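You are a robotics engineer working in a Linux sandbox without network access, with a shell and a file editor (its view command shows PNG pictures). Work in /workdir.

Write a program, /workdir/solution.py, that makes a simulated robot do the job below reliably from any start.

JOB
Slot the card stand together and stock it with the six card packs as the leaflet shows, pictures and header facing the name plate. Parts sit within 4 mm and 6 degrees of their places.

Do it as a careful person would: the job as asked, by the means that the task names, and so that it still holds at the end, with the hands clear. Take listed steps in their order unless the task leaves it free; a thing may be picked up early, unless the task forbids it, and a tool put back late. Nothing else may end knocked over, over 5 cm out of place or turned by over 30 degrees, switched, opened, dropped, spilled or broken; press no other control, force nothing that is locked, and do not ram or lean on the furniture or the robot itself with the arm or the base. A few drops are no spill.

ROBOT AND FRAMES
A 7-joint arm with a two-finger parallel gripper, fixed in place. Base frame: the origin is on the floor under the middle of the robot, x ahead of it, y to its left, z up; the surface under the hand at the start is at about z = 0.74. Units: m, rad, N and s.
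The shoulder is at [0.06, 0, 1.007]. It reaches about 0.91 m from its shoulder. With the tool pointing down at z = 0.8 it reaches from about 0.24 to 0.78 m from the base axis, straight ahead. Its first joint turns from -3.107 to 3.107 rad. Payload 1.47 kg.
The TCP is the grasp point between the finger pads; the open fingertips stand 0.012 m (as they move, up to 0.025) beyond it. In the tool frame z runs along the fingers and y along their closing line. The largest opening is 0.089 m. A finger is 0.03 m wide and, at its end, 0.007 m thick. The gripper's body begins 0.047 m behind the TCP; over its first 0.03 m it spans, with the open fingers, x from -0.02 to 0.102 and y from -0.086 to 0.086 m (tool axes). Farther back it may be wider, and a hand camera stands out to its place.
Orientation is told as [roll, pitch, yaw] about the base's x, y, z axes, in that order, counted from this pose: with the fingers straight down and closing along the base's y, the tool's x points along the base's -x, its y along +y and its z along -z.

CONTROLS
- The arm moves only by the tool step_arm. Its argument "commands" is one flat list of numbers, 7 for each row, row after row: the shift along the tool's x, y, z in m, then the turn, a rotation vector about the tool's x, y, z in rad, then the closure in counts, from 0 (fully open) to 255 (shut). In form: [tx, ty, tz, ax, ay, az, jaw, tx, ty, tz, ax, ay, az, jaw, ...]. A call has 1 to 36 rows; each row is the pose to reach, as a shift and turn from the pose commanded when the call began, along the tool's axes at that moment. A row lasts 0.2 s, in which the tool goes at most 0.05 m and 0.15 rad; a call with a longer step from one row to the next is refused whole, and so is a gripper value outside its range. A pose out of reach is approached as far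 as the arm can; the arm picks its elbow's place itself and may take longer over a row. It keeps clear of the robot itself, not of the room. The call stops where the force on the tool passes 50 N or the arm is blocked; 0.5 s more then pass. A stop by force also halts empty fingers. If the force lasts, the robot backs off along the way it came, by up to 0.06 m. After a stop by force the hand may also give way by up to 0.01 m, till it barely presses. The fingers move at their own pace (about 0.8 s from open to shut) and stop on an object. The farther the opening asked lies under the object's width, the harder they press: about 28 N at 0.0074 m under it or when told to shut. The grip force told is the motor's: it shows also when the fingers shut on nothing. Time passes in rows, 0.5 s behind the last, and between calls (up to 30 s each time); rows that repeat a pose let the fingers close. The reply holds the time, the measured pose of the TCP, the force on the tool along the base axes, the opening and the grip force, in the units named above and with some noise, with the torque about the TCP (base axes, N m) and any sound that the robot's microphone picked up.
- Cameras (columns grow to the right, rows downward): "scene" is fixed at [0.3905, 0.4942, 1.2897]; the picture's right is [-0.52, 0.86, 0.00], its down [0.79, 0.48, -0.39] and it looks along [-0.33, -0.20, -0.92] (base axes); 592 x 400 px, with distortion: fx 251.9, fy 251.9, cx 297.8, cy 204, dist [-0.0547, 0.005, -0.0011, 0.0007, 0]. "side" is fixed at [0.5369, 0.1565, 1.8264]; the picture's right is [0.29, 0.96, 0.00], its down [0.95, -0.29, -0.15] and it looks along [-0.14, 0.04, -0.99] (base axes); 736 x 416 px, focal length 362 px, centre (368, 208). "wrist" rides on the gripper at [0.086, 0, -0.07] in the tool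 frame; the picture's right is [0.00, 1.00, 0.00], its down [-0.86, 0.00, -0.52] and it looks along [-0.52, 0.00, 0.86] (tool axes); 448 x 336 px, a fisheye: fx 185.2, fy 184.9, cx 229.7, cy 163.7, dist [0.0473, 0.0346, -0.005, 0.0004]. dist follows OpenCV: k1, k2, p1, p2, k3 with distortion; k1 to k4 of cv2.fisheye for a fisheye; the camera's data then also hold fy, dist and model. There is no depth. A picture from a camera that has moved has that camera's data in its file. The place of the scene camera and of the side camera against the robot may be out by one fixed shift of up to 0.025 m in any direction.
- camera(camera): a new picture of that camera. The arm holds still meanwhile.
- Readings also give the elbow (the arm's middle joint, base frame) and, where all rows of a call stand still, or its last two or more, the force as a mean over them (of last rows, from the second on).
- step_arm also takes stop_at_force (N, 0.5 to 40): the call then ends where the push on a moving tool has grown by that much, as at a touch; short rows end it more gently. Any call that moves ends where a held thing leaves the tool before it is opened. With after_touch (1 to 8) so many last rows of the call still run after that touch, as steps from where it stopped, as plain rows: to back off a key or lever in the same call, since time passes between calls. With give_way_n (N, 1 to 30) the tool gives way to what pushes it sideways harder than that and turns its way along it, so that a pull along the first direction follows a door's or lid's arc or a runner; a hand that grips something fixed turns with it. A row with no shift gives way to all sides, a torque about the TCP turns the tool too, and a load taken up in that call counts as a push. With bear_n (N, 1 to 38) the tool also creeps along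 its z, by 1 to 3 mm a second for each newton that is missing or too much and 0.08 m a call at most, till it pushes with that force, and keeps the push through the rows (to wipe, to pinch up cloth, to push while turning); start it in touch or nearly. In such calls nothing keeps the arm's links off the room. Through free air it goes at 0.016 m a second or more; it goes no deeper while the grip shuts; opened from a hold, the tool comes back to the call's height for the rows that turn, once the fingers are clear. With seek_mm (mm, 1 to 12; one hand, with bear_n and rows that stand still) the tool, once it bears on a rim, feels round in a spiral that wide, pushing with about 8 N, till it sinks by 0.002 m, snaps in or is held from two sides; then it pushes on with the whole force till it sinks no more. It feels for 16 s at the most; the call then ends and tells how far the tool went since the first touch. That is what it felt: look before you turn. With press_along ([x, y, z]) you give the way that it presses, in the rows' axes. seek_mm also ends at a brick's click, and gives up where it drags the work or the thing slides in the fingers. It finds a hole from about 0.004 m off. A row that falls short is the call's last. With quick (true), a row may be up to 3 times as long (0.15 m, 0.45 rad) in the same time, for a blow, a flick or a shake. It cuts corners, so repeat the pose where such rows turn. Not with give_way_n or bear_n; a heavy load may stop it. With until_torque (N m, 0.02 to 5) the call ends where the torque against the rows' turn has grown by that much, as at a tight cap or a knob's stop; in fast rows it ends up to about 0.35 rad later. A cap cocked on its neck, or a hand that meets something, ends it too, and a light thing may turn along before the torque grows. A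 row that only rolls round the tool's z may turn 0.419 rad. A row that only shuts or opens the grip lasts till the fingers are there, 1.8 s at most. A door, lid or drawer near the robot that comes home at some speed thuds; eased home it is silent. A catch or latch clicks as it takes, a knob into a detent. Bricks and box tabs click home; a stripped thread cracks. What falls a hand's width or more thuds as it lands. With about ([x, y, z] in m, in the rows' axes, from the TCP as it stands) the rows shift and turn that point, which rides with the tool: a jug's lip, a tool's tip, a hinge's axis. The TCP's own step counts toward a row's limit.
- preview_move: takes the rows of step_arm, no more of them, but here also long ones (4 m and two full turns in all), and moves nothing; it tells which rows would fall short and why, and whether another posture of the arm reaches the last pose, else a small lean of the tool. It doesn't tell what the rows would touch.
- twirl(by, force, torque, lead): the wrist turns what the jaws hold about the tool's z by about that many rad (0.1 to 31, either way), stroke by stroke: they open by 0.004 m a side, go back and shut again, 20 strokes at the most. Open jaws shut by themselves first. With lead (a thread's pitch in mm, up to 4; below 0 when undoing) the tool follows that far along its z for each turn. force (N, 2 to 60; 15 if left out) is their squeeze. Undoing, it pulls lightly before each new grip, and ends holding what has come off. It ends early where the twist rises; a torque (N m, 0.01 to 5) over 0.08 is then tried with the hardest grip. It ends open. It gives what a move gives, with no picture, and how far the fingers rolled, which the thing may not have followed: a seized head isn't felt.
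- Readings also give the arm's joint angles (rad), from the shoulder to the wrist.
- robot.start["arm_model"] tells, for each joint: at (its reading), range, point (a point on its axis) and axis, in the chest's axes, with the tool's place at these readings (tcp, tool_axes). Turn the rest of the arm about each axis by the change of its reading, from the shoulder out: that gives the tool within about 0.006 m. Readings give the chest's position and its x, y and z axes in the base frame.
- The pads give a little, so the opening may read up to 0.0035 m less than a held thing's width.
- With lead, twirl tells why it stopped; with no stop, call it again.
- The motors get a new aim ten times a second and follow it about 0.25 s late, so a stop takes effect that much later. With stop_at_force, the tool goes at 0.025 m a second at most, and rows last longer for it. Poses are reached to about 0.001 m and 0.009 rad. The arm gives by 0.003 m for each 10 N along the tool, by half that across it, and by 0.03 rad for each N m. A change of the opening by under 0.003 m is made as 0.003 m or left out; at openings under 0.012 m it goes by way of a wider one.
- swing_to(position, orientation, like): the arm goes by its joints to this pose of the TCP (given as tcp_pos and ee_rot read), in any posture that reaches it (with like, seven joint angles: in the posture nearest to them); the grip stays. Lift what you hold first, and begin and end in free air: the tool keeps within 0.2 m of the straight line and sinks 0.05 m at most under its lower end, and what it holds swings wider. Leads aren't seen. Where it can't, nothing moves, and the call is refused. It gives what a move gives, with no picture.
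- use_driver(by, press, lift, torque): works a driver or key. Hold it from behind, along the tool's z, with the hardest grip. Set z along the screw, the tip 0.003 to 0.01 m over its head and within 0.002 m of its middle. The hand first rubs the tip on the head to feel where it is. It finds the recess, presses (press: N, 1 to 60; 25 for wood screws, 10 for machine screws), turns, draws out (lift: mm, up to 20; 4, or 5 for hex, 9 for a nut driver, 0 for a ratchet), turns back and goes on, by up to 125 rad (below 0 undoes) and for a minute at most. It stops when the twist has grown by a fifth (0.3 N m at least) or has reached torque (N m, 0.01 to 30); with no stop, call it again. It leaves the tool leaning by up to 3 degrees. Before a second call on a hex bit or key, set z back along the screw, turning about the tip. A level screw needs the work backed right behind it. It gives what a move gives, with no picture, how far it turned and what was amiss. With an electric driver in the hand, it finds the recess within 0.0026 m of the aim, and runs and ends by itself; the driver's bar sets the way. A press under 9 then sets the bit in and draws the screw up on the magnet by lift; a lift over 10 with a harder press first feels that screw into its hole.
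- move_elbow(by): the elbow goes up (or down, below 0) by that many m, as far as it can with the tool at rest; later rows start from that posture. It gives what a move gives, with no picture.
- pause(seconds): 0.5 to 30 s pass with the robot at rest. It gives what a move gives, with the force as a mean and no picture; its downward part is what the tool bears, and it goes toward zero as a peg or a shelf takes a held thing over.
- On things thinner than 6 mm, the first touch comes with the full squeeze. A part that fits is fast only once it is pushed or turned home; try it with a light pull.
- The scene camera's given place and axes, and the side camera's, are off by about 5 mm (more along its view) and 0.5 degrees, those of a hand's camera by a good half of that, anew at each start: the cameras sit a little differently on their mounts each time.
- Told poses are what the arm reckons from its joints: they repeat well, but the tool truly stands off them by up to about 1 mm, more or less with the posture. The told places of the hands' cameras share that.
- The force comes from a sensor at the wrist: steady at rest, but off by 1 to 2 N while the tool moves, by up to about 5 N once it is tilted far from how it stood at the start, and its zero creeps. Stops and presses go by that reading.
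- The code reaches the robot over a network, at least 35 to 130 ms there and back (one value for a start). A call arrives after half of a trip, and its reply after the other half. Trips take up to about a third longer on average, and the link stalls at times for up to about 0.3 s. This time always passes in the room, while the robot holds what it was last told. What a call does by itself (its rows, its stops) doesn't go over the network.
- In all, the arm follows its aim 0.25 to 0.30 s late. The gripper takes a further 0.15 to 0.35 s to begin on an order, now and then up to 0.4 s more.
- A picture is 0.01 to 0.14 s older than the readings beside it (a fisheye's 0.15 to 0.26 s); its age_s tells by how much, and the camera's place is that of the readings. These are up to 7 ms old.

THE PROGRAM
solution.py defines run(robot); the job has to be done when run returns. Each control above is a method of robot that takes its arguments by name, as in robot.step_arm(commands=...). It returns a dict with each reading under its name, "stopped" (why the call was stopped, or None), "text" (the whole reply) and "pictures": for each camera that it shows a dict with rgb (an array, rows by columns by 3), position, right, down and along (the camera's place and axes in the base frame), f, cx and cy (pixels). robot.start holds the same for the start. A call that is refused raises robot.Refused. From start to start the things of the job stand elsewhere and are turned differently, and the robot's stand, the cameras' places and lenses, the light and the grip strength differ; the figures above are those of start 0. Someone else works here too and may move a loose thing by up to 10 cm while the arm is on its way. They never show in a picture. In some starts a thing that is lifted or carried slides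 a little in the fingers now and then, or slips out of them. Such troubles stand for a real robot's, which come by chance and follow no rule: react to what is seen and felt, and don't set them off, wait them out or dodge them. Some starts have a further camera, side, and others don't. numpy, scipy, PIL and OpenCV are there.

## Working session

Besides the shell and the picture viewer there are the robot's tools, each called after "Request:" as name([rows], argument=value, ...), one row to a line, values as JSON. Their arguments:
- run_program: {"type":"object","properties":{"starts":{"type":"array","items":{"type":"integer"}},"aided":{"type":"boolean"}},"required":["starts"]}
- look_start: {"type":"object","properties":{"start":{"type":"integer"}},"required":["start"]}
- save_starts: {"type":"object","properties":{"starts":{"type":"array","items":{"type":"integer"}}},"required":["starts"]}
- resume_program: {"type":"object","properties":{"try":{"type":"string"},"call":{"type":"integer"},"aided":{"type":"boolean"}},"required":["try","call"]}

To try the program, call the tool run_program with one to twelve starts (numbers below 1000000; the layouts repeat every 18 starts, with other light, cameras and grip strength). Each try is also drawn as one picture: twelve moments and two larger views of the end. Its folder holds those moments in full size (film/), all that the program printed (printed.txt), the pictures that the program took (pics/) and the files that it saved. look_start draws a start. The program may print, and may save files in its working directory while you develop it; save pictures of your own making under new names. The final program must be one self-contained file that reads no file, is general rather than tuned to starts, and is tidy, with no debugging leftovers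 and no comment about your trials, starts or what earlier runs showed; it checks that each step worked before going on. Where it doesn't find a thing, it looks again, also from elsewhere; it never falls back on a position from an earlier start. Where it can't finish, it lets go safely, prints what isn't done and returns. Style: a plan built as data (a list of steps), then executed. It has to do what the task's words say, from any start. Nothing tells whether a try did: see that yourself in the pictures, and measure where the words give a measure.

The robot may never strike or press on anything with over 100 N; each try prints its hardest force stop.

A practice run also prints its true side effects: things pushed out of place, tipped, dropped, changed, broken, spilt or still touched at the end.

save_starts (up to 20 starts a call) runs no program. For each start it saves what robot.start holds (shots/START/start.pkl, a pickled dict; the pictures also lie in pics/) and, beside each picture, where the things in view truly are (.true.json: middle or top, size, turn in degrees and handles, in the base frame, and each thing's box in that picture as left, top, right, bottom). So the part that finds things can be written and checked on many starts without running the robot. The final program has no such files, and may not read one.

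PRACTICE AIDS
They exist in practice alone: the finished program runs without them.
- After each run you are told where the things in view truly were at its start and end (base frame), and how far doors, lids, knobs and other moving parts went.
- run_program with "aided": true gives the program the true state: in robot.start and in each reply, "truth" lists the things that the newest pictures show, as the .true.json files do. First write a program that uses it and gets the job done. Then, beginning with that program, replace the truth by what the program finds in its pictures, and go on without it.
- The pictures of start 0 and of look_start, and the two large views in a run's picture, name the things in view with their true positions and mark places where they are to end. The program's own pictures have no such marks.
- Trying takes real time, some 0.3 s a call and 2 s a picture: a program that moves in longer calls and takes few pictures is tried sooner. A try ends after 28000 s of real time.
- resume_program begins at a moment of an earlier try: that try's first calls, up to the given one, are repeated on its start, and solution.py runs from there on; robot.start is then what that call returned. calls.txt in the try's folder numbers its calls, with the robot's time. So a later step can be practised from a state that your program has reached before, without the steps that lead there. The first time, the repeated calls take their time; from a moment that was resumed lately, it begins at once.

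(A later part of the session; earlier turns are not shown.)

```bash
cd /workdir && cat build.sh && wc -l src/*.py
```

```text
#!/bin/bash
cd /workdir; cat src/[a-y]_*.py > solution.py; for f in "$@"; do cat src/$f >> solution.py; done; python3 -c "import ast;ast.parse(open('solution.py').read())"
   173 src/a_geometry.py
   146 src/b_parts.py
   218 src/c_camera.py
   410 src/d_finder.py
   159 src/e_room.py
   236 src/f_grips.py
   112 src/g_arm.py
    21 src/h_plan.py
   251 src/i_eyes.py
   383 src/j_worker.py
    43 src/z_collect.py
    86 src/z_dev.py
    24 src/z_drop.py
    24 src/z_drop2.py
    23 src/z_drop3.py
    24 src/z_drop4.py
    15 src/z_resume.py
    18 src/z_slide.py
     6 src/z_x.py
  2372 total
```

```bash
cd /workdir && cat src/j_worker.py
```

```text
# ---------------------------------------------------------------- handling the parts

RELEASED = give(1.2, 1.2, 2, 1, 1, 0.8)
SHELVED = give(1.5, 2, 0.2, 0.7, 0.3, 0.8)
NUDGES = ((0, 0), (0, 0), (0.9, 0), (-0.9, 0), (0, 1), (0, -1), (0.9, 1), (-0.9, -1), (0.9, -1), (-0.9, 1))
WIDE_NUDGES = [(0, y) for y in (0, 0, 1, -1, 2, -2, 3, -3, 0)]


class Worker(Watcher):
    """Carries out the steps of the plan."""

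    def __init__(self, robot):
        super().__init__(robot)
        self.grip = self.origin = self.focus = None
        self.redone, self.failed = [], []

    # ------------------------------------------------------------ what to do next

    def to_come(self, steps):
        """The parts that these steps will add to the stand."""
        return [Body(step.part, SHAPES[step.part], self.place(step)) for step in steps if step not in self.placed]

    def goals(self, step, room):
        """The spots in the stand that would do for a step."""
        stand, shape = self.plinth.pose, SHAPES[step.part]
        way = [stand[:3, :3] @ offset * MM for offset in step.way]
        aim = self.place(step) @ shift(*np.multiply(step.aim, MM))
        back = stand[:3, 1] * (1 if shape in STANCES else 4)
        return [Spot(room, shape, aim @ flip, way, back=back) for flip in FLIPS[:1 + step.reversible]]

    def start(self, body, *without):
        """Where a part rests, as a spot to take it from. Grips that have failed on it cost more."""
        spot, widths = Spot(self.room(body, *without), body.shape, body.pose, taking=True), GRIPS[body.shape][1]
        for grip in (grip for other, grip in self.failed if other is body):
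            spot.guess += 0.7 * (widths == widths[grip]) + 1.5 * (np.arange(len(widths)) == grip)
        return spot

    def stops(self, room, shape, *keep_off):
        """All stopovers for a part that are clear of these spaces."""
        stops = fixture_stops(room, shape, self.rack) + mat_stops(room, shape, self.bench.pose)
        stops += fixture_stops(room, shape, self.plinth)
        return [stop for stop in stops if all(stop[0].itself.gap(*space) > 0.018 for space in keep_off)]

    def in_the_way(self, steps):
        """The loose parts that lie where these steps are to put theirs."""
        parts = self.to_come(steps)
        return [body for body in self.loose() if parts and Room(parts).gap(body.pose, body.shape.boxes) < 0.005]

    def step_for(self, body):
        return next(step for step in FITTINGS if step.part == body.name and step not in self.placed)

    def aside(self, body, *keep_off):
        """The move by which a part is best set aside for later, clear of these spaces, or None."""
        step, start = self.step_for(body), self.start(body)
        later = Room(start.room.bodies + self.to_come(FITTINGS[:FITTINGS.index(step)]))
        goals = self.goals(step, later)
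        grip, goal = plan_grip(start, goals, lambda: self.stops(later, body.shape, *keep_off), direct=False)
        if goal is None and not self.placed and body.shape not in STANCES:
            tops = [self.plinth.pose @ turn(Z, yaw * DEG) @ RESTS[body.shape][0] for yaw in range(0, 360, 15)]
            grip, goal = best_grip(start, [Spot(start.room, body.shape, top) for top in tops])[1:]
        return goal and (self.shift_part, body, grip, goal, None)

    def moves(self, step):
        """The moves that would bring a step nearer, best first. A move is a method and its arguments."""
        yield from (self.aside(body) for body in self.in_the_way([step]) if body.name != step.part)
        options = []
        for body in self.things:
            if body.name == step.part and body not in self.placed.values():
                start = self.start(body)
                goals, distance = self.goals(step, start.room), np.linalg.norm(body.pose[:3, 3] - SHOULDER)
                urgent = body in self.in_the_way(FITTINGS) or body.pose[2, 2] < 0.99
                options.append((min(best_grip(start, goals)[0], 20) + distance - 30 * urgent, body, start, goals))
        options.sort(key=lambda option: option[0])
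        for _, body, start, goals in options:
            grip, goal = plan_grip(start, goals, lambda: self.stops(start.room, body.shape))
            yield goal and (self.shift_part, body, grip, goal, step if goal in goals else None)
        for (_, body, _, _), other in itertools.product(options, self.things):
            near = apart(body.pose, other.pose)[0] < 0.3
            if near and other.shape in GRIPS and other not in (body, *self.placed.values()):
                yield from self.unblock(body, [other])
        for body in (body for body in self.loose() if body.name == step.part):
            yield from self.way_out(body)

    def make_room(self, others, width, *tools):
        """Moves that take some of these parts out of the space that hand and arm need at these poses."""
        spaces = [space for tool in tools for space in [(tool, hand_boxes(width)), *arm_links(tool)]]
        return (self.aside(other, *spaces) for other in others
                if min(Room([other]).gap(*space) for space in spaces) < 0.014)

    def unblock(self, body, others):
        """Moves that make room for a grip which would fit a part if it were not for these others."""
        freed = self.start(body, *others)
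        goals = self.goals(self.step_for(body), freed.room)
        grip, goal = plan_grip(freed, goals, lambda: self.stops(freed.room, body.shape))
        if goal:
            tools = freed.tools[grip], freed.tools[grip] @ STAND_OFF, goal.tools[grip]
            yield from self.make_room(others, opening(GRIPS[body.shape][1][grip]), *tools)

    def way_out(self, body):
        """For a part that no grip fits: a push after which one does, else moves that make room for a grip or a push."""
        for others in ([], [other for other in self.loose() if other is not body]):
            yield from self.unblock(body, others) if others else ()
            room = self.room(body, *others)
            goals, stops = self.goals(self.step_for(body), room), self.stops(room, body.shape)
            for spot, first, last in pushes(room, body):
                if plan_grip(spot, goals, stops.copy)[1]:
                    yield from self.make_room(others, 0.004, first, last)
                    yield not others and (self.push, body, first, last)
                    break

    def advance(self, moves):
        """Makes the first of these moves. Tells whether there was one."""
        for action, *arguments in filter(None, moves):
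            action(*arguments)
            return True
        return False

    # ------------------------------------------------------------ one move

    def confirm(self, body):
        """Measures a part that is about to be taken, and checks the others in view. Gives the picture."""
        for _ in range(3):
            before = body.pose
            picture, found = self.measure({body: looseness(body)})
            for other in [body, *self.loose()]:
                if amiss(found[other], 0.6 if other is body else 0.45):
                    self.focus = other.pose[:3, 3]
                    self.lose(other)
                    raise Trouble(f"the {other.name} is not where it was")
            if apart(before, body.pose)[0] < 0.003:
                break
        return picture

    def take(self, body, grip):
        """Picks a part up. Leaves it, and gives False, if it turns out to stand another way round."""
        arm, (pose, width, _) = self.arm, (column[grip] for column in GRIPS[body.shape])
        self.focus = body.pose[:3, 3]
        self.spread(opening(width))
        self.go(body.pose @ pose @ STAND_OFF)
        picture = self.confirm(body)
        if self.read([picture], body):
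            return False
        arm.move(body.pose @ pose @ shift(z=-0.03))
        unloaded = arm.weight
        touched = arm.feel(body.pose @ pose, 6)
        miss = untwist(inverse(body.pose @ pose) @ arm.tool)
        self.held, self.grip, self.origin = body, grip, body.pose
        body.local, body.parent = inverse(pose @ twist(miss * (1, 0, 1, 0, 1, 0))), picture.hand
        if touched:
            raise Trouble(f"the fingers met something on their way to the {body.name}")
        arm.open_to(max(0.0, width - (0.006 if body.shape is PACK else 0.008)))
        gripped = max(0.0015, width - 0.0052) < arm.width < width + 0.002
        if not gripped or amiss(self.measure({body: self.slack(0, 0.4)})[1][body], 0.5):
            raise Trouble(f"the fingers missed the {body.name}")
        arm.holding = arm.width
        self.straighten()
        low = arm.aim
        if arm.feel(shift(z=0.018) @ low, 12) or arm.weight > unloaded + 3:
            arm.move(low, 0.02)
            arm.holding = None
            raise Trouble(f"the {body.name} is caught")
        return True

    def straighten(self):
        """Turns a panel that leans a little upright on its foot, as it would bind in a slot."""
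        pose, shape = self.held.pose, self.held.shape
        normal, points = pose[:3, shape.boxes[0, 1].argmin()], apply(pose, shape.points)
        if shape in STANCES and 2 * DEG < abs(normal[2]) < 8 * DEG:
            foot = shift(*points[points[:, 2].argmin()] + 0.006 * Z)
            self.arm.move(foot @ turn(np.cross(Z, normal), normal[2]) @ inverse(foot) @ self.arm.aim, 0.02)

    def slack(self, slide, swing):
        """The give of the held part in the fingers, if it may have slid down and swung by so many mm and degrees."""
        axes = self.held.local[:3, :3]
        closing, down = np.abs(axes[1]), np.abs((self.arm.tool[2, :3] * (1, 0, 1)) @ axes)
        return give(*(0.8 - 0.3 * closing + slide * down + (swing - 0.4) * (1 - closing)),
                    *(0.4 + (swing - 0.4) * (0.3 + 0.7 * closing)))

    def measure_load(self):
        """Measures the held part against the stand. It counts as swung only if that fits the picture clearly better."""
        body = self.held
        picture, found = self.measure({self.plinth: STANDING, body: self.slack(2, 0.4)})
        steady, seat = share(found[body]), body.local
        swung = share(fit([picture], [body], self.things, {body: self.slack(4, 4)})[body])
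        if swung < max(steady + 0.15, 0.7):
            body.local = seat
            if amiss(found[body], 0.4):
                raise Trouble(f"the {body.name} has shifted in the fingers")

    def was_in_slot(self):
        """Whether a panel that has stopped too high has only slid in the fingers: then it stops higher by the slot."""
        arm, low, level = self.arm, self.arm.aim, self.arm.tool[2, 3]
        beside = shift(*0.005 * (low @ self.held.local)[:3, self.held.shape.boxes[0, 1].argmin()]) @ low
        arm.follow([shift(z=0.022) @ low, shift(z=0.022) @ beside], 0.03)
        arm.feel(beside, 5, 0.02)
        return arm.tool[2, 3] - level > 0.007

    def put(self, goal, step=None):
        """Sets the held part down: in the stand if a step is given, else on a stopover."""
        arm, body, anchor = self.arm, self.held, self.plinth if step else self.bench
        seat, width = inverse(anchor.pose) @ goal.pose, GRIPS[body.shape][1][self.grip]

        def tool_at(offset):
            return shift(*offset) @ anchor.pose @ seat @ inverse(body.local)

        def go_down(nudge):
            for k, offset in enumerate(goal.way):
                if k and arm.feel(tool_at(offset + nudge), 5):
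                    return
                if k < 2:
                    self.measure_load()
                    arm.move(tool_at(offset + nudge), 0.03)
            room, ends = self.room(body), [tool_at(nudge - sink * Z) for sink in np.arange(6, -8, -1) * MM]
            arm.feel(next((end for end in ends if room.gap(end, hand_boxes(width), 0.004) > 0), ends[-1]), 5, 0.02)

        self.go(tool_at(goal.way[0]), 0.1)
        self.focus = goal.pose[:3, 3]
        for misses, nudge in enumerate(NUDGES if step else WIDE_NUDGES):
            go_down(anchor.pose[:3, :2] @ nudge * MM)
            short = arm.tool[2, 3] - tool_at(0 * Z)[2, 3]
            if short < min(0.011, goal.way[0][2] / 3.5):
                break
            if short < 0.024 and body.shape in STANCES and self.was_in_slot():
                body.local = shift(*-short * arm.tool[2, :3]) @ body.local
            arm.move(shift(z=tool_at(goal.way[0])[2, 3] - arm.aim[2, 3]) @ arm.aim, 0.04)
        else:
            raise Trouble(f"the {body.name} does not go in")
        arm.open_to(opening(width, True))
        self.held = None
        body.put(anchor.pose @ seat, self.plinth if step else None)
        if step:
            self.placed[step] = body
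        if step and body.shape is PACK:
            self.centre(step, body, width)
        arm.move(arm.aim @ STAND_OFF, 0.05)
        picture, found = self.measure({self.plinth: STANDING, body: RELEASED if step else looseness(body)})
        # A panel is seen edge-on here, which hides any swing that it took from a bump or in an odd grip.
        doubt = body.shape in STANCES and (misses or GRIPS[body.shape][2][self.grip] > 3)
        if amiss(found[body], 0.5 if step else 0.65) or step and (doubt or not self.in_place(step, body, *TOLERANCE)):
            self.review(self.take_stock(self.focus), [step])
        elif self.read([picture], body):
            self.review([], [step])

    def centre(self, step, body, width):
        """Moves a pack that stands between the open fingers to the middle of its shelf, which is deeper than it."""
        arm = self.arm
        body.local = shift(z=-step.aim[2] * MM) @ body.local
        found = self.measure({self.plinth: STANDING, body: SHELVED})[1][body]
        error = body.local[1, 3] - step.place[1] * MM
        if 1.3 * MM < abs(error) < 6 * MM and not amiss(found, 0.6):
            low, across = arm.aim, shift(*-0.85 * error * self.plinth.pose[:3, 1])
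            arm.open_to(width - 0.006)
            arm.move(shift(z=0.003) @ low, 0.02)
            arm.feel(across @ arm.aim, 4)
            arm.feel(shift(z=-0.003) @ arm.aim, 4)
            arm.open_to(opening(width, True))
            body.put(across @ body.pose, self.plinth)

    def shift_part(self, body, grip, goal, step):
        """Carries out one move, and remembers the grip if it fails."""
        try:
            if self.take(body, grip):
                self.put(goal, step)
        except Trouble:
            self.failed += [(body, grip)] if self.held else []
            raise

    def push(self, body, first, last):
        """Slides a part along with the shut fingers, and looks where it has got to."""
        arm = self.arm
        self.focus = body.pose[:3, 3]
        self.spread(0.004)
        self.go(shift(z=0.04) @ first)
        self.confirm(body)
        if arm.feel(first, 5):
            raise Trouble(f"the fingers met something on their way to the {body.name}")
        arm.feel(last, 8)
        self.focus = self.focus + (arm.tool - first)[:3, 3]
        arm.move(shift(*0.005 * unit((first - last)[:3, 3]) + 0.003 * Z) @ arm.aim)
        self.lose(body)
        self.take_stock(self.focus)

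    def review(self, pictures, steps):
        """Takes those of these steps as not done whose part sits badly and can be taken out again."""
        for step, body in [(step, self.placed[step]) for step in steps if step in self.placed]:
            self.read(pictures, body)
            if not self.in_place(step, body, *TOLERANCE) and body in self.movable() and self.redone.count(step) < 2:
                start = self.start(body)
                if best_grip(start, [start])[2]:
                    self.redone.append(step)
                    body.put(self.placed.pop(step).pose)

    # ------------------------------------------------------------ the steps

    def gather(self):
        """Fetches the loose parts that lie at the edge of the arm's reach or will be screened by the stand."""
        def effort(body, bodies):
            spot = Spot(Room(bodies), body.shape, body.pose, taking=True)
            return best_grip(spot, [spot])[0] / 2

        for _ in range(8):
            fixed = [body for body in self.things if body not in self.loose()]
            screened = [body for body in self.loose()
                        if effort(body, fixed + self.to_come(FITTINGS)) > max(effort(body, fixed) + 1.5, 5)]
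            far = [body for body in self.loose() if radius_of(body.pose) > 0.81]
            if not self.advance(map(self.aside, self.in_the_way(FITTINGS) + screened + far)):
                return

    def install(self, step):
        """Brings a part to its place, by way of stopovers if need be, after any earlier one that has come out."""
        for _ in range(12):
            due = next((due for due in FITTINGS[:FITTINGS.index(step) + 1] if due not in self.placed), None)
            if due is None:
                return
            if not self.advance(self.moves(due)):
                raise Trouble(f"no {due.part} can be taken")
        raise Trouble(f"the {step.part} does not get to its place")

    def inspect(self):
        """Looks the finished stand over, and mends what can be mended."""
        self.review(self.take_stock(apply(self.plinth.pose, 0.07 * Z)), FITTINGS)
        self.install(FITTINGS[-1])

    # ------------------------------------------------------------ when something goes wrong

    def free_hand(self):
        """Puts what is held back or on a stopover, failing that straight down, and lifts the hand clear."""
        arm, focus = self.arm, self.focus
        with contextlib.suppress(*TROUBLES):
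            if arm.holding:
                arm.feel(shift(z=0.03) @ arm.aim, 10)
                room, shape = self.room(self.held), self.held.shape
                spots = [Spot(room, shape, self.origin), *(put for put, _ in self.stops(room, shape))]
                self.put(min(spots, key=lambda spot: spot.cost(self.grip) + (spot is not spots[0])))
                self.focus = focus
        with contextlib.suppress(*TROUBLES):
            if arm.holding:
                arm.feel(shift(z=TABLE - arm.aim[2, 3]) @ arm.aim, 5)
        if self.held:
            body, self.held = self.held, None
            body.put(arm.tool @ body.local)
            self.focus = np.r_[body.pose[:2, 3], MAT + 0.03]
            body.put(self.origin)
            self.lose(body)
        if self.grip is not None or arm.jaw:
            arm.open_to(arm.width + 0.012)
        arm.feel(shift(z=0.05) @ arm.aim, 10)

    def attempt(self, step):
        """Carries a step out, taking stock and trying again after each trouble. Gives the last trouble, or None."""
        action, last = getattr(self, step.action), None
        for _ in range(8):
            try:
                if last:
                    self.free_hand()
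                if last and step.action != "survey":
                    self.take_stock(self.plinth.pose[:3, 3] if self.focus is None else self.focus)
                return action(step) if step.part else action()
            except TROUBLES as trouble:
                last = trouble
        return last

    def withdraw(self):
        """Lets go safely of anything still held and raises the hand well clear."""
        with contextlib.suppress(*TROUBLES):
            self.free_hand()
        with contextlib.suppress(*TROUBLES):
            self.arm.follow([self.arm.aim, *arch_over(self.arm.aim, self.arm.aim, 1.05, self.arm.spin)[0]], 0.1)


def run(robot):
    worker = Worker(robot)
    for step in PLAN:
        trouble = worker.attempt(step)
        if trouble:
            print(f"Stopped at: {step.action} {step.part}".strip() + f", because {trouble}.")
            break
    worker.withdraw()
    undone = [step.part for step in FITTINGS
              if step not in worker.placed or not worker.in_place(step, worker.placed[step], 4 * MM, 6 * DEG)]
    print("Not in place: " + ", ".join(undone) if undone else "The stand is built and stocked.")
```

```bash
cd /workdir && cat src/f_grips.py src/g_arm.py src/h_plan.py
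```

```text
# ---------------------------------------------------------------- grips

PAD = np.array([(x, 0, z) for x in np.arange(-14.5, 15) for z in np.arange(-29.5, 0)]) * MM
STAND_OFF = shift(z=-0.045)


def fingertips(axis, anchor, tilt, side):
    """The frame of fingertips at an anchor that close along an axis and lean about it."""
    closing = np.eye(3)[axis]
    along = turn(closing, tilt * DEG)[:3, :3] @ (-Z if axis < 2 else -Y)
    return frame(np.array([np.cross(side * closing, along), side * closing, along]).T, np.multiply(anchor, MM))


def grips(boxes, axis, anchor, tilts, depths, offsets=(0,), cost=0.0, copies=(np.eye(4),)):
    """Grips that close on boxes along an axis, leaning about that axis, with the tips a depth past an anchor.

    A grip is the tool's pose in the thing's frame, the width between the pads and a cost, which
    grows as the pads touch less of the boxes.
    """
    width, found = 2 * boxes[0, 1, axis], []
    for tilt, side, depth, offset in itertools.product(tilts, (1, -1), depths, offsets):
        tips = fingertips(axis, anchor, tilt, side) @ shift(offset * MM, 0, depth * MM)
        touching = PAD[within(boxes, apply(tips, PAD))]
        if len(touching) >= 45 and touching.std(0).sum() > 6 * MM:
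            weakness = 25 / np.sqrt(len(touching)) + abs(offset) / 20
            found += [(copy @ tips @ shift(z=-fingertip(width)), width, cost + weakness) for copy in copies]
    return found


def rim_grips(boxes, axis):
    """Grips on the faces of a board from all round its rim, for a part that has fallen."""
    middle, found = np.average(boxes[:, 0], axis=0, weights=boxes[:, 1].prod(1)), []
    for tilt, offset in itertools.product(range(0, 360, 15), range(-80, 81, 20)):
        ray = apply(fingertips(axis, middle / MM, tilt, 1), (offset * X + np.outer(np.arange(-120, 120), Z)) * MM)
        for rim in ray[within(boxes, ray)][:1]:
            found += grips(boxes, axis, rim / MM, (tilt,), (18, 11), cost=2 + np.linalg.norm(rim - middle) / 0.06)
    return found


def edge_grips(axis, anchor, width, down, depth=2):
    """Grips on the edges of a panel that lies flat. A corner of each pad comes down a depth past the anchor."""
    closing, found = np.eye(3)[axis], []
    for tilt, side in itertools.product((-55, -45, -35, -26, -12, 0, 12, 26, 35, 45, 55), (1, -1)):
        along = turn(closing, tilt * DEG)[:3, :3] @ down
        across = np.cross(side * closing, along)
        tips = frame(np.array([across, side * closing, along]).T,
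                     (anchor + depth * down - 15.5 * across * np.sign(round(across @ down, 3))) * MM)
        found.append((tips @ shift(z=-fingertip(width * MM)), width * MM, 5))
    return found


def panel_grips(shape, height):
    found = grips(shape.boxes, 1, (0, 0, height), range(-30, 31, 10), (14, 19)) + rim_grips(shape.boxes, 1)
    found += grips(shape.boxes, 1, (0, 0, height), (0,), (10,), cost=1)
    for x, down in itertools.product((-45, -15, 15, 45), (Y, -Y)):
        found += edge_grips(2, (x, 0, height / 2), height, down) if height * MM < FULL_OPENING else []
    return found


def side_grips(shape, inward):
    board = shape.boxes[shape.boxes[:, 0, 0] == 0]
    found = grips(board, 0, (0, 19, 110), (-10, 0, 10), (18,)) + rim_grips(board, 0)
    for (y, height), down in itertools.product(((-9, 76), (-26, 76), (-43, 42)), (X, -X)):
        found += edge_grips(2, (0, y, height / 2), height, down)
    for (middle, half), axis in itertools.product(shape.boxes[shape.boxes[:, 0, 0] != 0] / MM, (1, 2)):
        found += edge_grips(axis, middle, 2 * half[axis], -inward * X, 1.7)
    return found


TILTS = (-62, -55, -45, -35, -25, -15, 0, 15, 25, 35, 45, 55, 62)
GRIPS = {
    LEFT_SIDE: side_grips(LEFT_SIDE, 1),
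    RIGHT_SIDE: side_grips(RIGHT_SIDE, -1),
    LOW_RAIL: panel_grips(LOW_RAIL, 38),
    TALL_RAIL: panel_grips(TALL_RAIL, 72),
    HEADER: panel_grips(HEADER, 125),
    SHELF: (grips(SHELF.boxes[1:], 0, (0, 0, 53), TILTS, (4, 9, 15, 25), (-12, -6, 0, 6, 12))
            + grips(SHELF.boxes[1:], 0, (0, 0, 30), (-120, -90, -60, -45, 45, 60, 90, 120), (0, 8), cost=1)
            + grips(SHELF.boxes[1:], 1, (0, 0, 45), TILTS, (4, 10, 20), (-10, 0, 10))
            + rim_grips(SHELF.boxes, 1) + rim_grips(SHELF.boxes[:1], 2)),
    PACK: (grips(PACK.boxes, 0, (0, 0, 38), TILTS, (7, 12, 20), (-10, -5, 0, 5, 10), copies=QUARTERS)
           + grips(PACK.boxes, 0, (0, 0, 0), (-135, -120, -105, -90, -75, -60, -45, 45, 60, 75, 90, 105, 120, 135),
                   (-4, 0, 6), cost=1, copies=QUARTERS[:2])
           + grips(PACK.boxes, 1, (0, 0, 38), TILTS, (15, 28), (-15, 0, 15), copies=QUARTERS)),
}
GRIPS = {shape: [np.array(column) for column in zip(*rows)] for shape, rows in GRIPS.items()}


def opening(width, tight=False):
    """How wide the fingers open to take a thing of this width, or to let it go in a tight place."""
    return min(FULL_OPENING, width + (0.004 if tight and width > 0.012 else 0.012 if tight else 0.016))


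class Spot:
    """A pose where a thing rests or is to rest, and what each grip costs there.

    way lists the offsets, in the base frame, by which the thing comes down to it;
    back is the side from which the camera sees little of it.
    """

    def __init__(self, room, shape, pose, way=(0.03 * Z,), taking=False, back=np.zeros(3)):
        self.room, self.shape, self.pose, self.way, self.taking = room, shape, pose, way, taking
        self.itself = Room([Body("", shape, pose)])
        self.tools = pose @ GRIPS[shape][0]
        passes = np.array([self.tools, shift(*way[0]) @ self.tools, self.tools @ STAND_OFF])
        self.guess = strain(passes).max(0) + np.maximum(self.tools[:, :3, 0] @ back, 0)
        self.face_down = shape is PACK and pose[2, 1] > 0.7
        self.known = {}

    def cost(self, grip):
        if grip not in self.known:
            self.known[grip] = self.guess[grip] + self.tightness(grip)
        return self.known[grip]

    def tightness(self, grip):
        """What it costs that the hand has little room here; infinite if it has none."""
        tool, width = self.tools[grip], GRIPS[self.shape][1][grip]
        hand = hand_boxes(opening(width) if self.taking else max(width, opening(0.005, True)))
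        if self.itself.gap(tool, hand_boxes(opening(width, True))) < 1.5 * MM:
            return np.inf
        least = np.inf
        for pose in [tool, *line(tool, tool @ STAND_OFF, 0.016), *(shift(*offset) @ tool for offset in self.way)]:
            least = min(least, self.room.gap(pose, hand, 0.008))
            if least < (1.5 if self.taking else 0.4) * MM:
                return np.inf
        if min(self.room.arm_gap(tool), self.room.arm_gap(tool @ STAND_OFF)) < 0.003:
            return np.inf
        return 3 * (1 - least / 0.008) ** 2


def best_grip(start, goals):
    """The cheapest grip that suits a spot and one of the goals: its cost, its number and that goal."""
    guesses = GRIPS[start.shape][2] + start.guess + np.array([goal.guess for goal in goals])
    best = (np.inf, None, None)
    for k, grip in zip(*np.unravel_index(np.argsort(guesses, axis=None), guesses.shape)):
        if guesses[k, grip] >= best[0]:
            break
        if np.isfinite(start.cost(grip)):
            cost = GRIPS[start.shape][2][grip] + start.cost(grip) + goals[k].cost(grip)
            if cost < best[0]:
                best = (cost, grip, goals[k])
    return best


def mat_stops(room, shape, bench):
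    """Free places on the mat to set a thing down for a new grip: a spot to put it on and one to take it from."""
    probe = np.array([box((-25, 25), (-25, 25), (12, 100))])
    places = [bench @ shift(x, y) for x in np.arange(-0.34, 0.35, 0.015) for y in np.arange(-0.24, 0.15, 0.015)]
    loose = Room([body for body in room.bodies if body.shape is not BENCH])

    def merit(place):
        off = abs(radius_of(place) - 0.56)
        return loose.gap(place, probe, 0.06) - 0.35 * max(0, off - 0.08) - 0.01 * off - 0.06 * room.hazard(place[:3, 3])

    def free(pose):
        return room.over_mat(apply(pose, shape.points[::20]), 0.005) and loose.gap(pose, shape.boxes) > 0.015

    places, stops = sorted(places, key=merit, reverse=True)[:350], []
    for rest, yaw in itertools.product(RESTS[shape], range(0, 360, 30)):
        chosen = []
        for pose in (place @ turn(Z, yaw * DEG) @ rest for place in places):
            if all(np.linalg.norm((pose - other)[:3, 3]) > 0.07 for other in chosen) and free(pose):
                chosen.append(pose)
            if len(chosen) == 6:
                break
        stops += [(Spot(room, shape, pose), Spot(room, shape, pose, taking=True)) for pose in chosen]
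    for put, _ in stops:
        put.guess += 3 * room.hazard(put.pose[:3, 3])
    return stops


def fixture_stops(room, shape, fixture):
    """The same on top of the plinth, or for a panel in the free slots of the rack, upright or on its end."""
    others = Room([body for body in room.bodies if body is not fixture])
    if fixture.shape is PLINTH:
        seats = [flat(x, 0, 0, yaw * DEG) @ rest
                 for x in (-0.03, 0.03) for yaw in range(0, 360, 20) for rest in RESTS[shape]]
    else:
        seats = [shift(*slot[:3, 3]) @ flip @ stance
                 for _, slot in RACK_SLOTS for flip in FLIPS for stance in STANCES.get(shape, ())]
    return [(Spot(room, shape, pose, (0.022 * Z,)), Spot(room, shape, pose, taking=True))
            for pose in (fixture.pose @ seat for seat in seats) if others.gap(pose, shape.boxes) > 0.005]


def plan_grip(start, goals, stops, direct=True):
    """The first grip and goal of the cheapest way to one of the goals, with as few stopovers as will do.

    A pack that lies face down has to show its picture first.
    """
    best = best_grip(start, goals) if direct and not start.face_down else (np.inf, None, None)
    if best[0] < 7.5:
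        return best[1:]
    stops, onward = stops(), {goal: 0.0 for goal in goals}
    for further in range(4):
        last, onward = onward, {}
        for put, take in stops:
            if put not in last and (further or not put.face_down):
                cost, _, goal = best_grip(take, list(last))
                if goal:
                    onward[put] = last[goal] + cost + 2 * apart(put.pose, goal.pose)[0]
        ways = [(cost + onward[put] + 2 * apart(start.pose, put.pose)[0], grip, put)
                for put in onward for cost, grip, _ in [best_grip(start, [put])]]
        best = min([best, *ways], key=lambda way: way[0])
        if best[2] or not onward:
            break
    return best[1:]


def pushes(room, body):
    """Pushes that slide a part into the open, best first: its new spot, and where the shut fingers begin and end."""
    boxes, hand, itself = body.shape.boxes, hand_boxes(0.004), Room([body])
    middle, height = apply(body.pose, body.shape.points.mean(0)), max(lowest(body.pose, boxes), MAT) + 2.5 * MM
    tools = [turn(Z, yaw * DEG) @ turn(Y, lean * DEG) @ turn(Z, spin * DEG) @ DOWN
             for lean in (0, 15, 30) for yaw in range(0, 360, 30) for spin in range(0, 360 if lean else 1, 90)]
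    tools = sorted((shift(*middle[:2], height - lowest(tool, hand)) @ tool for tool in tools), key=strain)

    def slides(way):
        gaps = [room.gap(shift(*way * part + 0.003 * Z) @ body.pose, boxes, 0.002) for part in np.linspace(0, 1, 8)]
        return room.over_mat(middle + way, 0.06) and min(gaps) > gaps[0] - MM

    def free(tool):
        return np.isfinite(strain(tool)) and min(room.gap(tool, hand, 0.003), room.arm_gap(tool)) > 2 * MM

    ways = filter(slides, (far * turn(Z, yaw * DEG)[:3, 0] for far in (0.05, 0.1) for yaw in range(0, 360, 20)))
    spots = [Spot(room, body.shape, shift(*way) @ body.pose, taking=True) for way in ways]
    for spot in sorted(spots, key=lambda spot: best_grip(spot, [spot])[0]):
        way = (spot.pose - body.pose)[:3, 3]
        for tool in tools if best_grip(spot, [spot])[2] else ():
            behind = (shift(*-far * unit(way)) @ tool for far in np.arange(0, 0.4, 0.004))
            first = next(pose for pose in behind if itself.gap(pose, hand) > 0.006)
            last = shift(*way + 0.008 * unit(way)) @ first
            if all(map(free, [shift(z=0.04) @ first, first, *line(first, last)])):
                yield spot, first, last
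                break


# ---------------------------------------------------------------- the arm

class Arm:
    """Moves the tool and keeps track of where it was told to be (aim) and where it is (tool)."""

    def __init__(self, robot):
        self.robot, self.reading = robot, robot.start
        self.jaw, self.holding, self.correction = 0.0, None, np.eye(4)
        self.aim = self.tool

    @property
    def told(self):
        return frame(Rotation.from_euler("xyz", self.reading["ee_rot"]).as_matrix(), self.reading["tcp_pos"]) @ DOWN

    @property
    def tool(self):
        return self.correction @ self.told

    @property
    def width(self):
        return self.reading["width"]

    @property
    def weight(self):
        return -self.reading["ft_force"][2]

    @property
    def spin(self):
        """The wrist's spin as in to_polar, but counted on past half a turn where the last joint is."""
        joint = -self.reading["joint angles"][6]
        return joint + wrap(to_polar(self.aim)[5] - joint)

    def correct(self, tool):
        """Takes note of where the tool truly is."""
        self.aim = tool @ inverse(self.tool) @ self.aim
        self.correction = tool @ inverse(self.told)

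    def call(self, control, **arguments):
        try:
            return getattr(self.robot, control)(**arguments)
        except self.robot.Refused as refusal:
            raise Trouble(f"the robot refused: {refusal}") from refusal

    def send(self, poses, **options):
        """One call. Gives why it stopped, or None."""
        back = inverse(self.aim)
        rows = [float(value) for pose in poses for value in (*untwist(back @ pose), self.jaw)]
        self.reading = self.call("step_arm", commands=rows, **options)
        distance, angle = apart(self.tool, poses[-1])
        stopped = self.reading["stopped"] or ("it fell short" if distance > 0.005 or angle > 0.04 else None)
        if not stopped:
            self.aim = poses[-1]
        elif "stop_at_force" in options:
            way = untwist(back @ poses[-1])
            self.aim = self.aim @ twist(way * ((back @ self.tool)[:3, 3] @ way[:3]) / (way[:3] @ way[:3]))
        if stopped and ("stop_at_force" not in options or apart(self.aim, self.tool)[0] > 0.003):
            self.aim = self.tool
        gone = "left the tool" in (stopped or "")
        if self.holding and (gone or self.width < max(self.holding - 0.002, self.holding / 2)):
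            self.holding = None
            raise Trouble("the part slipped out of the fingers")
        return stopped

    def follow(self, poses, speed):
        """Goes through the poses, easing in and out, at most at this speed in m/s."""
        poses = [self.aim, *poses]
        steps = [untwist(inverse(a) @ b) for a, b in zip(poses, poses[1:])]
        marks = np.cumsum([0] + [max(np.linalg.norm(s[:3]), 0.2 * np.linalg.norm(s[3:]), 1e-6) for s in steps])
        stride, at, k, rows = 0.0, 0.0, 0, []
        while at < marks[-1]:
            stride = min(0.2 * speed, 0.028, stride + 0.006, 0.003 + np.sqrt(0.01 * (marks[-1] - at)))
            at = min(at + stride, marks[-1])
            k = min(np.searchsorted(marks, at, "right"), len(steps)) - 1
            rows.append(poses[k] @ twist(steps[k] * (at - marks[k]) / (marks[k + 1] - marks[k])))
        rows.append(poses[-1])
        for first in range(0, len(rows), 36):
            stopped = self.send(rows[first:first + 36])
            if stopped:
                raise Trouble(f"a move stopped: {stopped}")
        self.aim = self.aim @ twist(0.3 * untwist(inverse(self.aim) @ self.tool))

    def move(self, pose, speed=0.06):
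        self.follow([pose], speed)

    def feel(self, pose, force, speed=0.025):
        """Goes straight to the pose unless it meets this force; tells whether it did."""
        poses = line(self.aim, pose, 0.2 * speed)
        return any(self.send(poses[first:first + 36], stop_at_force=force) for first in range(0, len(poses), 36))

    def open_to(self, width):
        self.jaw, self.holding = float(np.clip(255 * (1 - width / FULL_OPENING), 0, 255)), None
        self.send([self.aim] * 2)

    def raise_elbow(self):
        if abs(self.reading["joint angles"][2]) > 0.5:
            self.reading = self.call("move_elbow", by=0.3)

    def unwind(self):
        """Swings back into the plain posture, high above the bench, if the shoulder has wound itself up."""
        if abs(self.reading["joint angles"][2]) > 1.4:
            polar, spin = to_polar(self.aim), np.clip(self.spin, -2.5, 2.5)
            self.follow(arch_over(self.aim, self.aim, 1.1, self.spin)[0] or [self.aim], 0.14)
            pose = from_polar((0.45, polar[1], 1.12, 0, 0, spin))
            angles = Rotation.from_matrix((pose @ DOWN)[:3, :3]).as_euler("xyz")
            self.reading = self.call("swing_to", position=pose[:3, 3].tolist(), orientation=angles.tolist(),
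                                     like=[float(polar[1]), -0.1, 0, 1.7, 0, 1.5, float(-spin)])
            self.correction, self.aim = np.eye(4), pose

    def look(self, mount):
        return Picture(self.call("camera", camera="wrist")["pictures"]["wrist"], mount, self.width)


# ---------------------------------------------------------------- the plan

# place: in mm from the middle of the plinth's top, with the name plate towards -y.
# aim: how far from that place to steer. way: where the part pauses on its way down, from the aim.
Step = namedtuple("Step", "action part place aim way reversible", defaults=("", None, (0, 0, 0), (), False))
TIERS = (("rose", 35, 74), ("sunflower", 0, 40), ("strawberry", -35, 6))
FITTINGS = [
    Step("install", "left side", (-85, 0, -11), way=((0, 0, 22),)),
    Step("install", "right side", (85, 0, -11), way=((0, 0, 22),)),
    Step("install", "low rail", (0, -52.5, 2.7), way=((0, 0, 39),), reversible=True),
    Step("install", "tall rail", (0, -17.5, 2.7), way=((0, 0, 73),), reversible=True),
    Step("install", "tall rail", (0, 17.5, 36.7), way=((0, 0, 73),), reversible=True),
    Step("install", "header", (0, 52.5, 70.7), way=((0, 0, 73),)),
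    *(Step("install", "shelf", (0, y, z), (0, 0.8, 0), ((0, -28, 76), (0, -5, 44), (0, 0, 42)), reversible=True)
      for _, y, z in TIERS),
    *(Step("install", f"{kind} pack", (42 * side, y, z + 43), (side, 0, 2.5), ((0, -12, 62), (0, 0, 62)))
      for kind, y, z in TIERS for side in (-1, 1)),
]
PLAN = [Step("survey"), Step("gather"), *FITTINGS, Step("inspect")]
```

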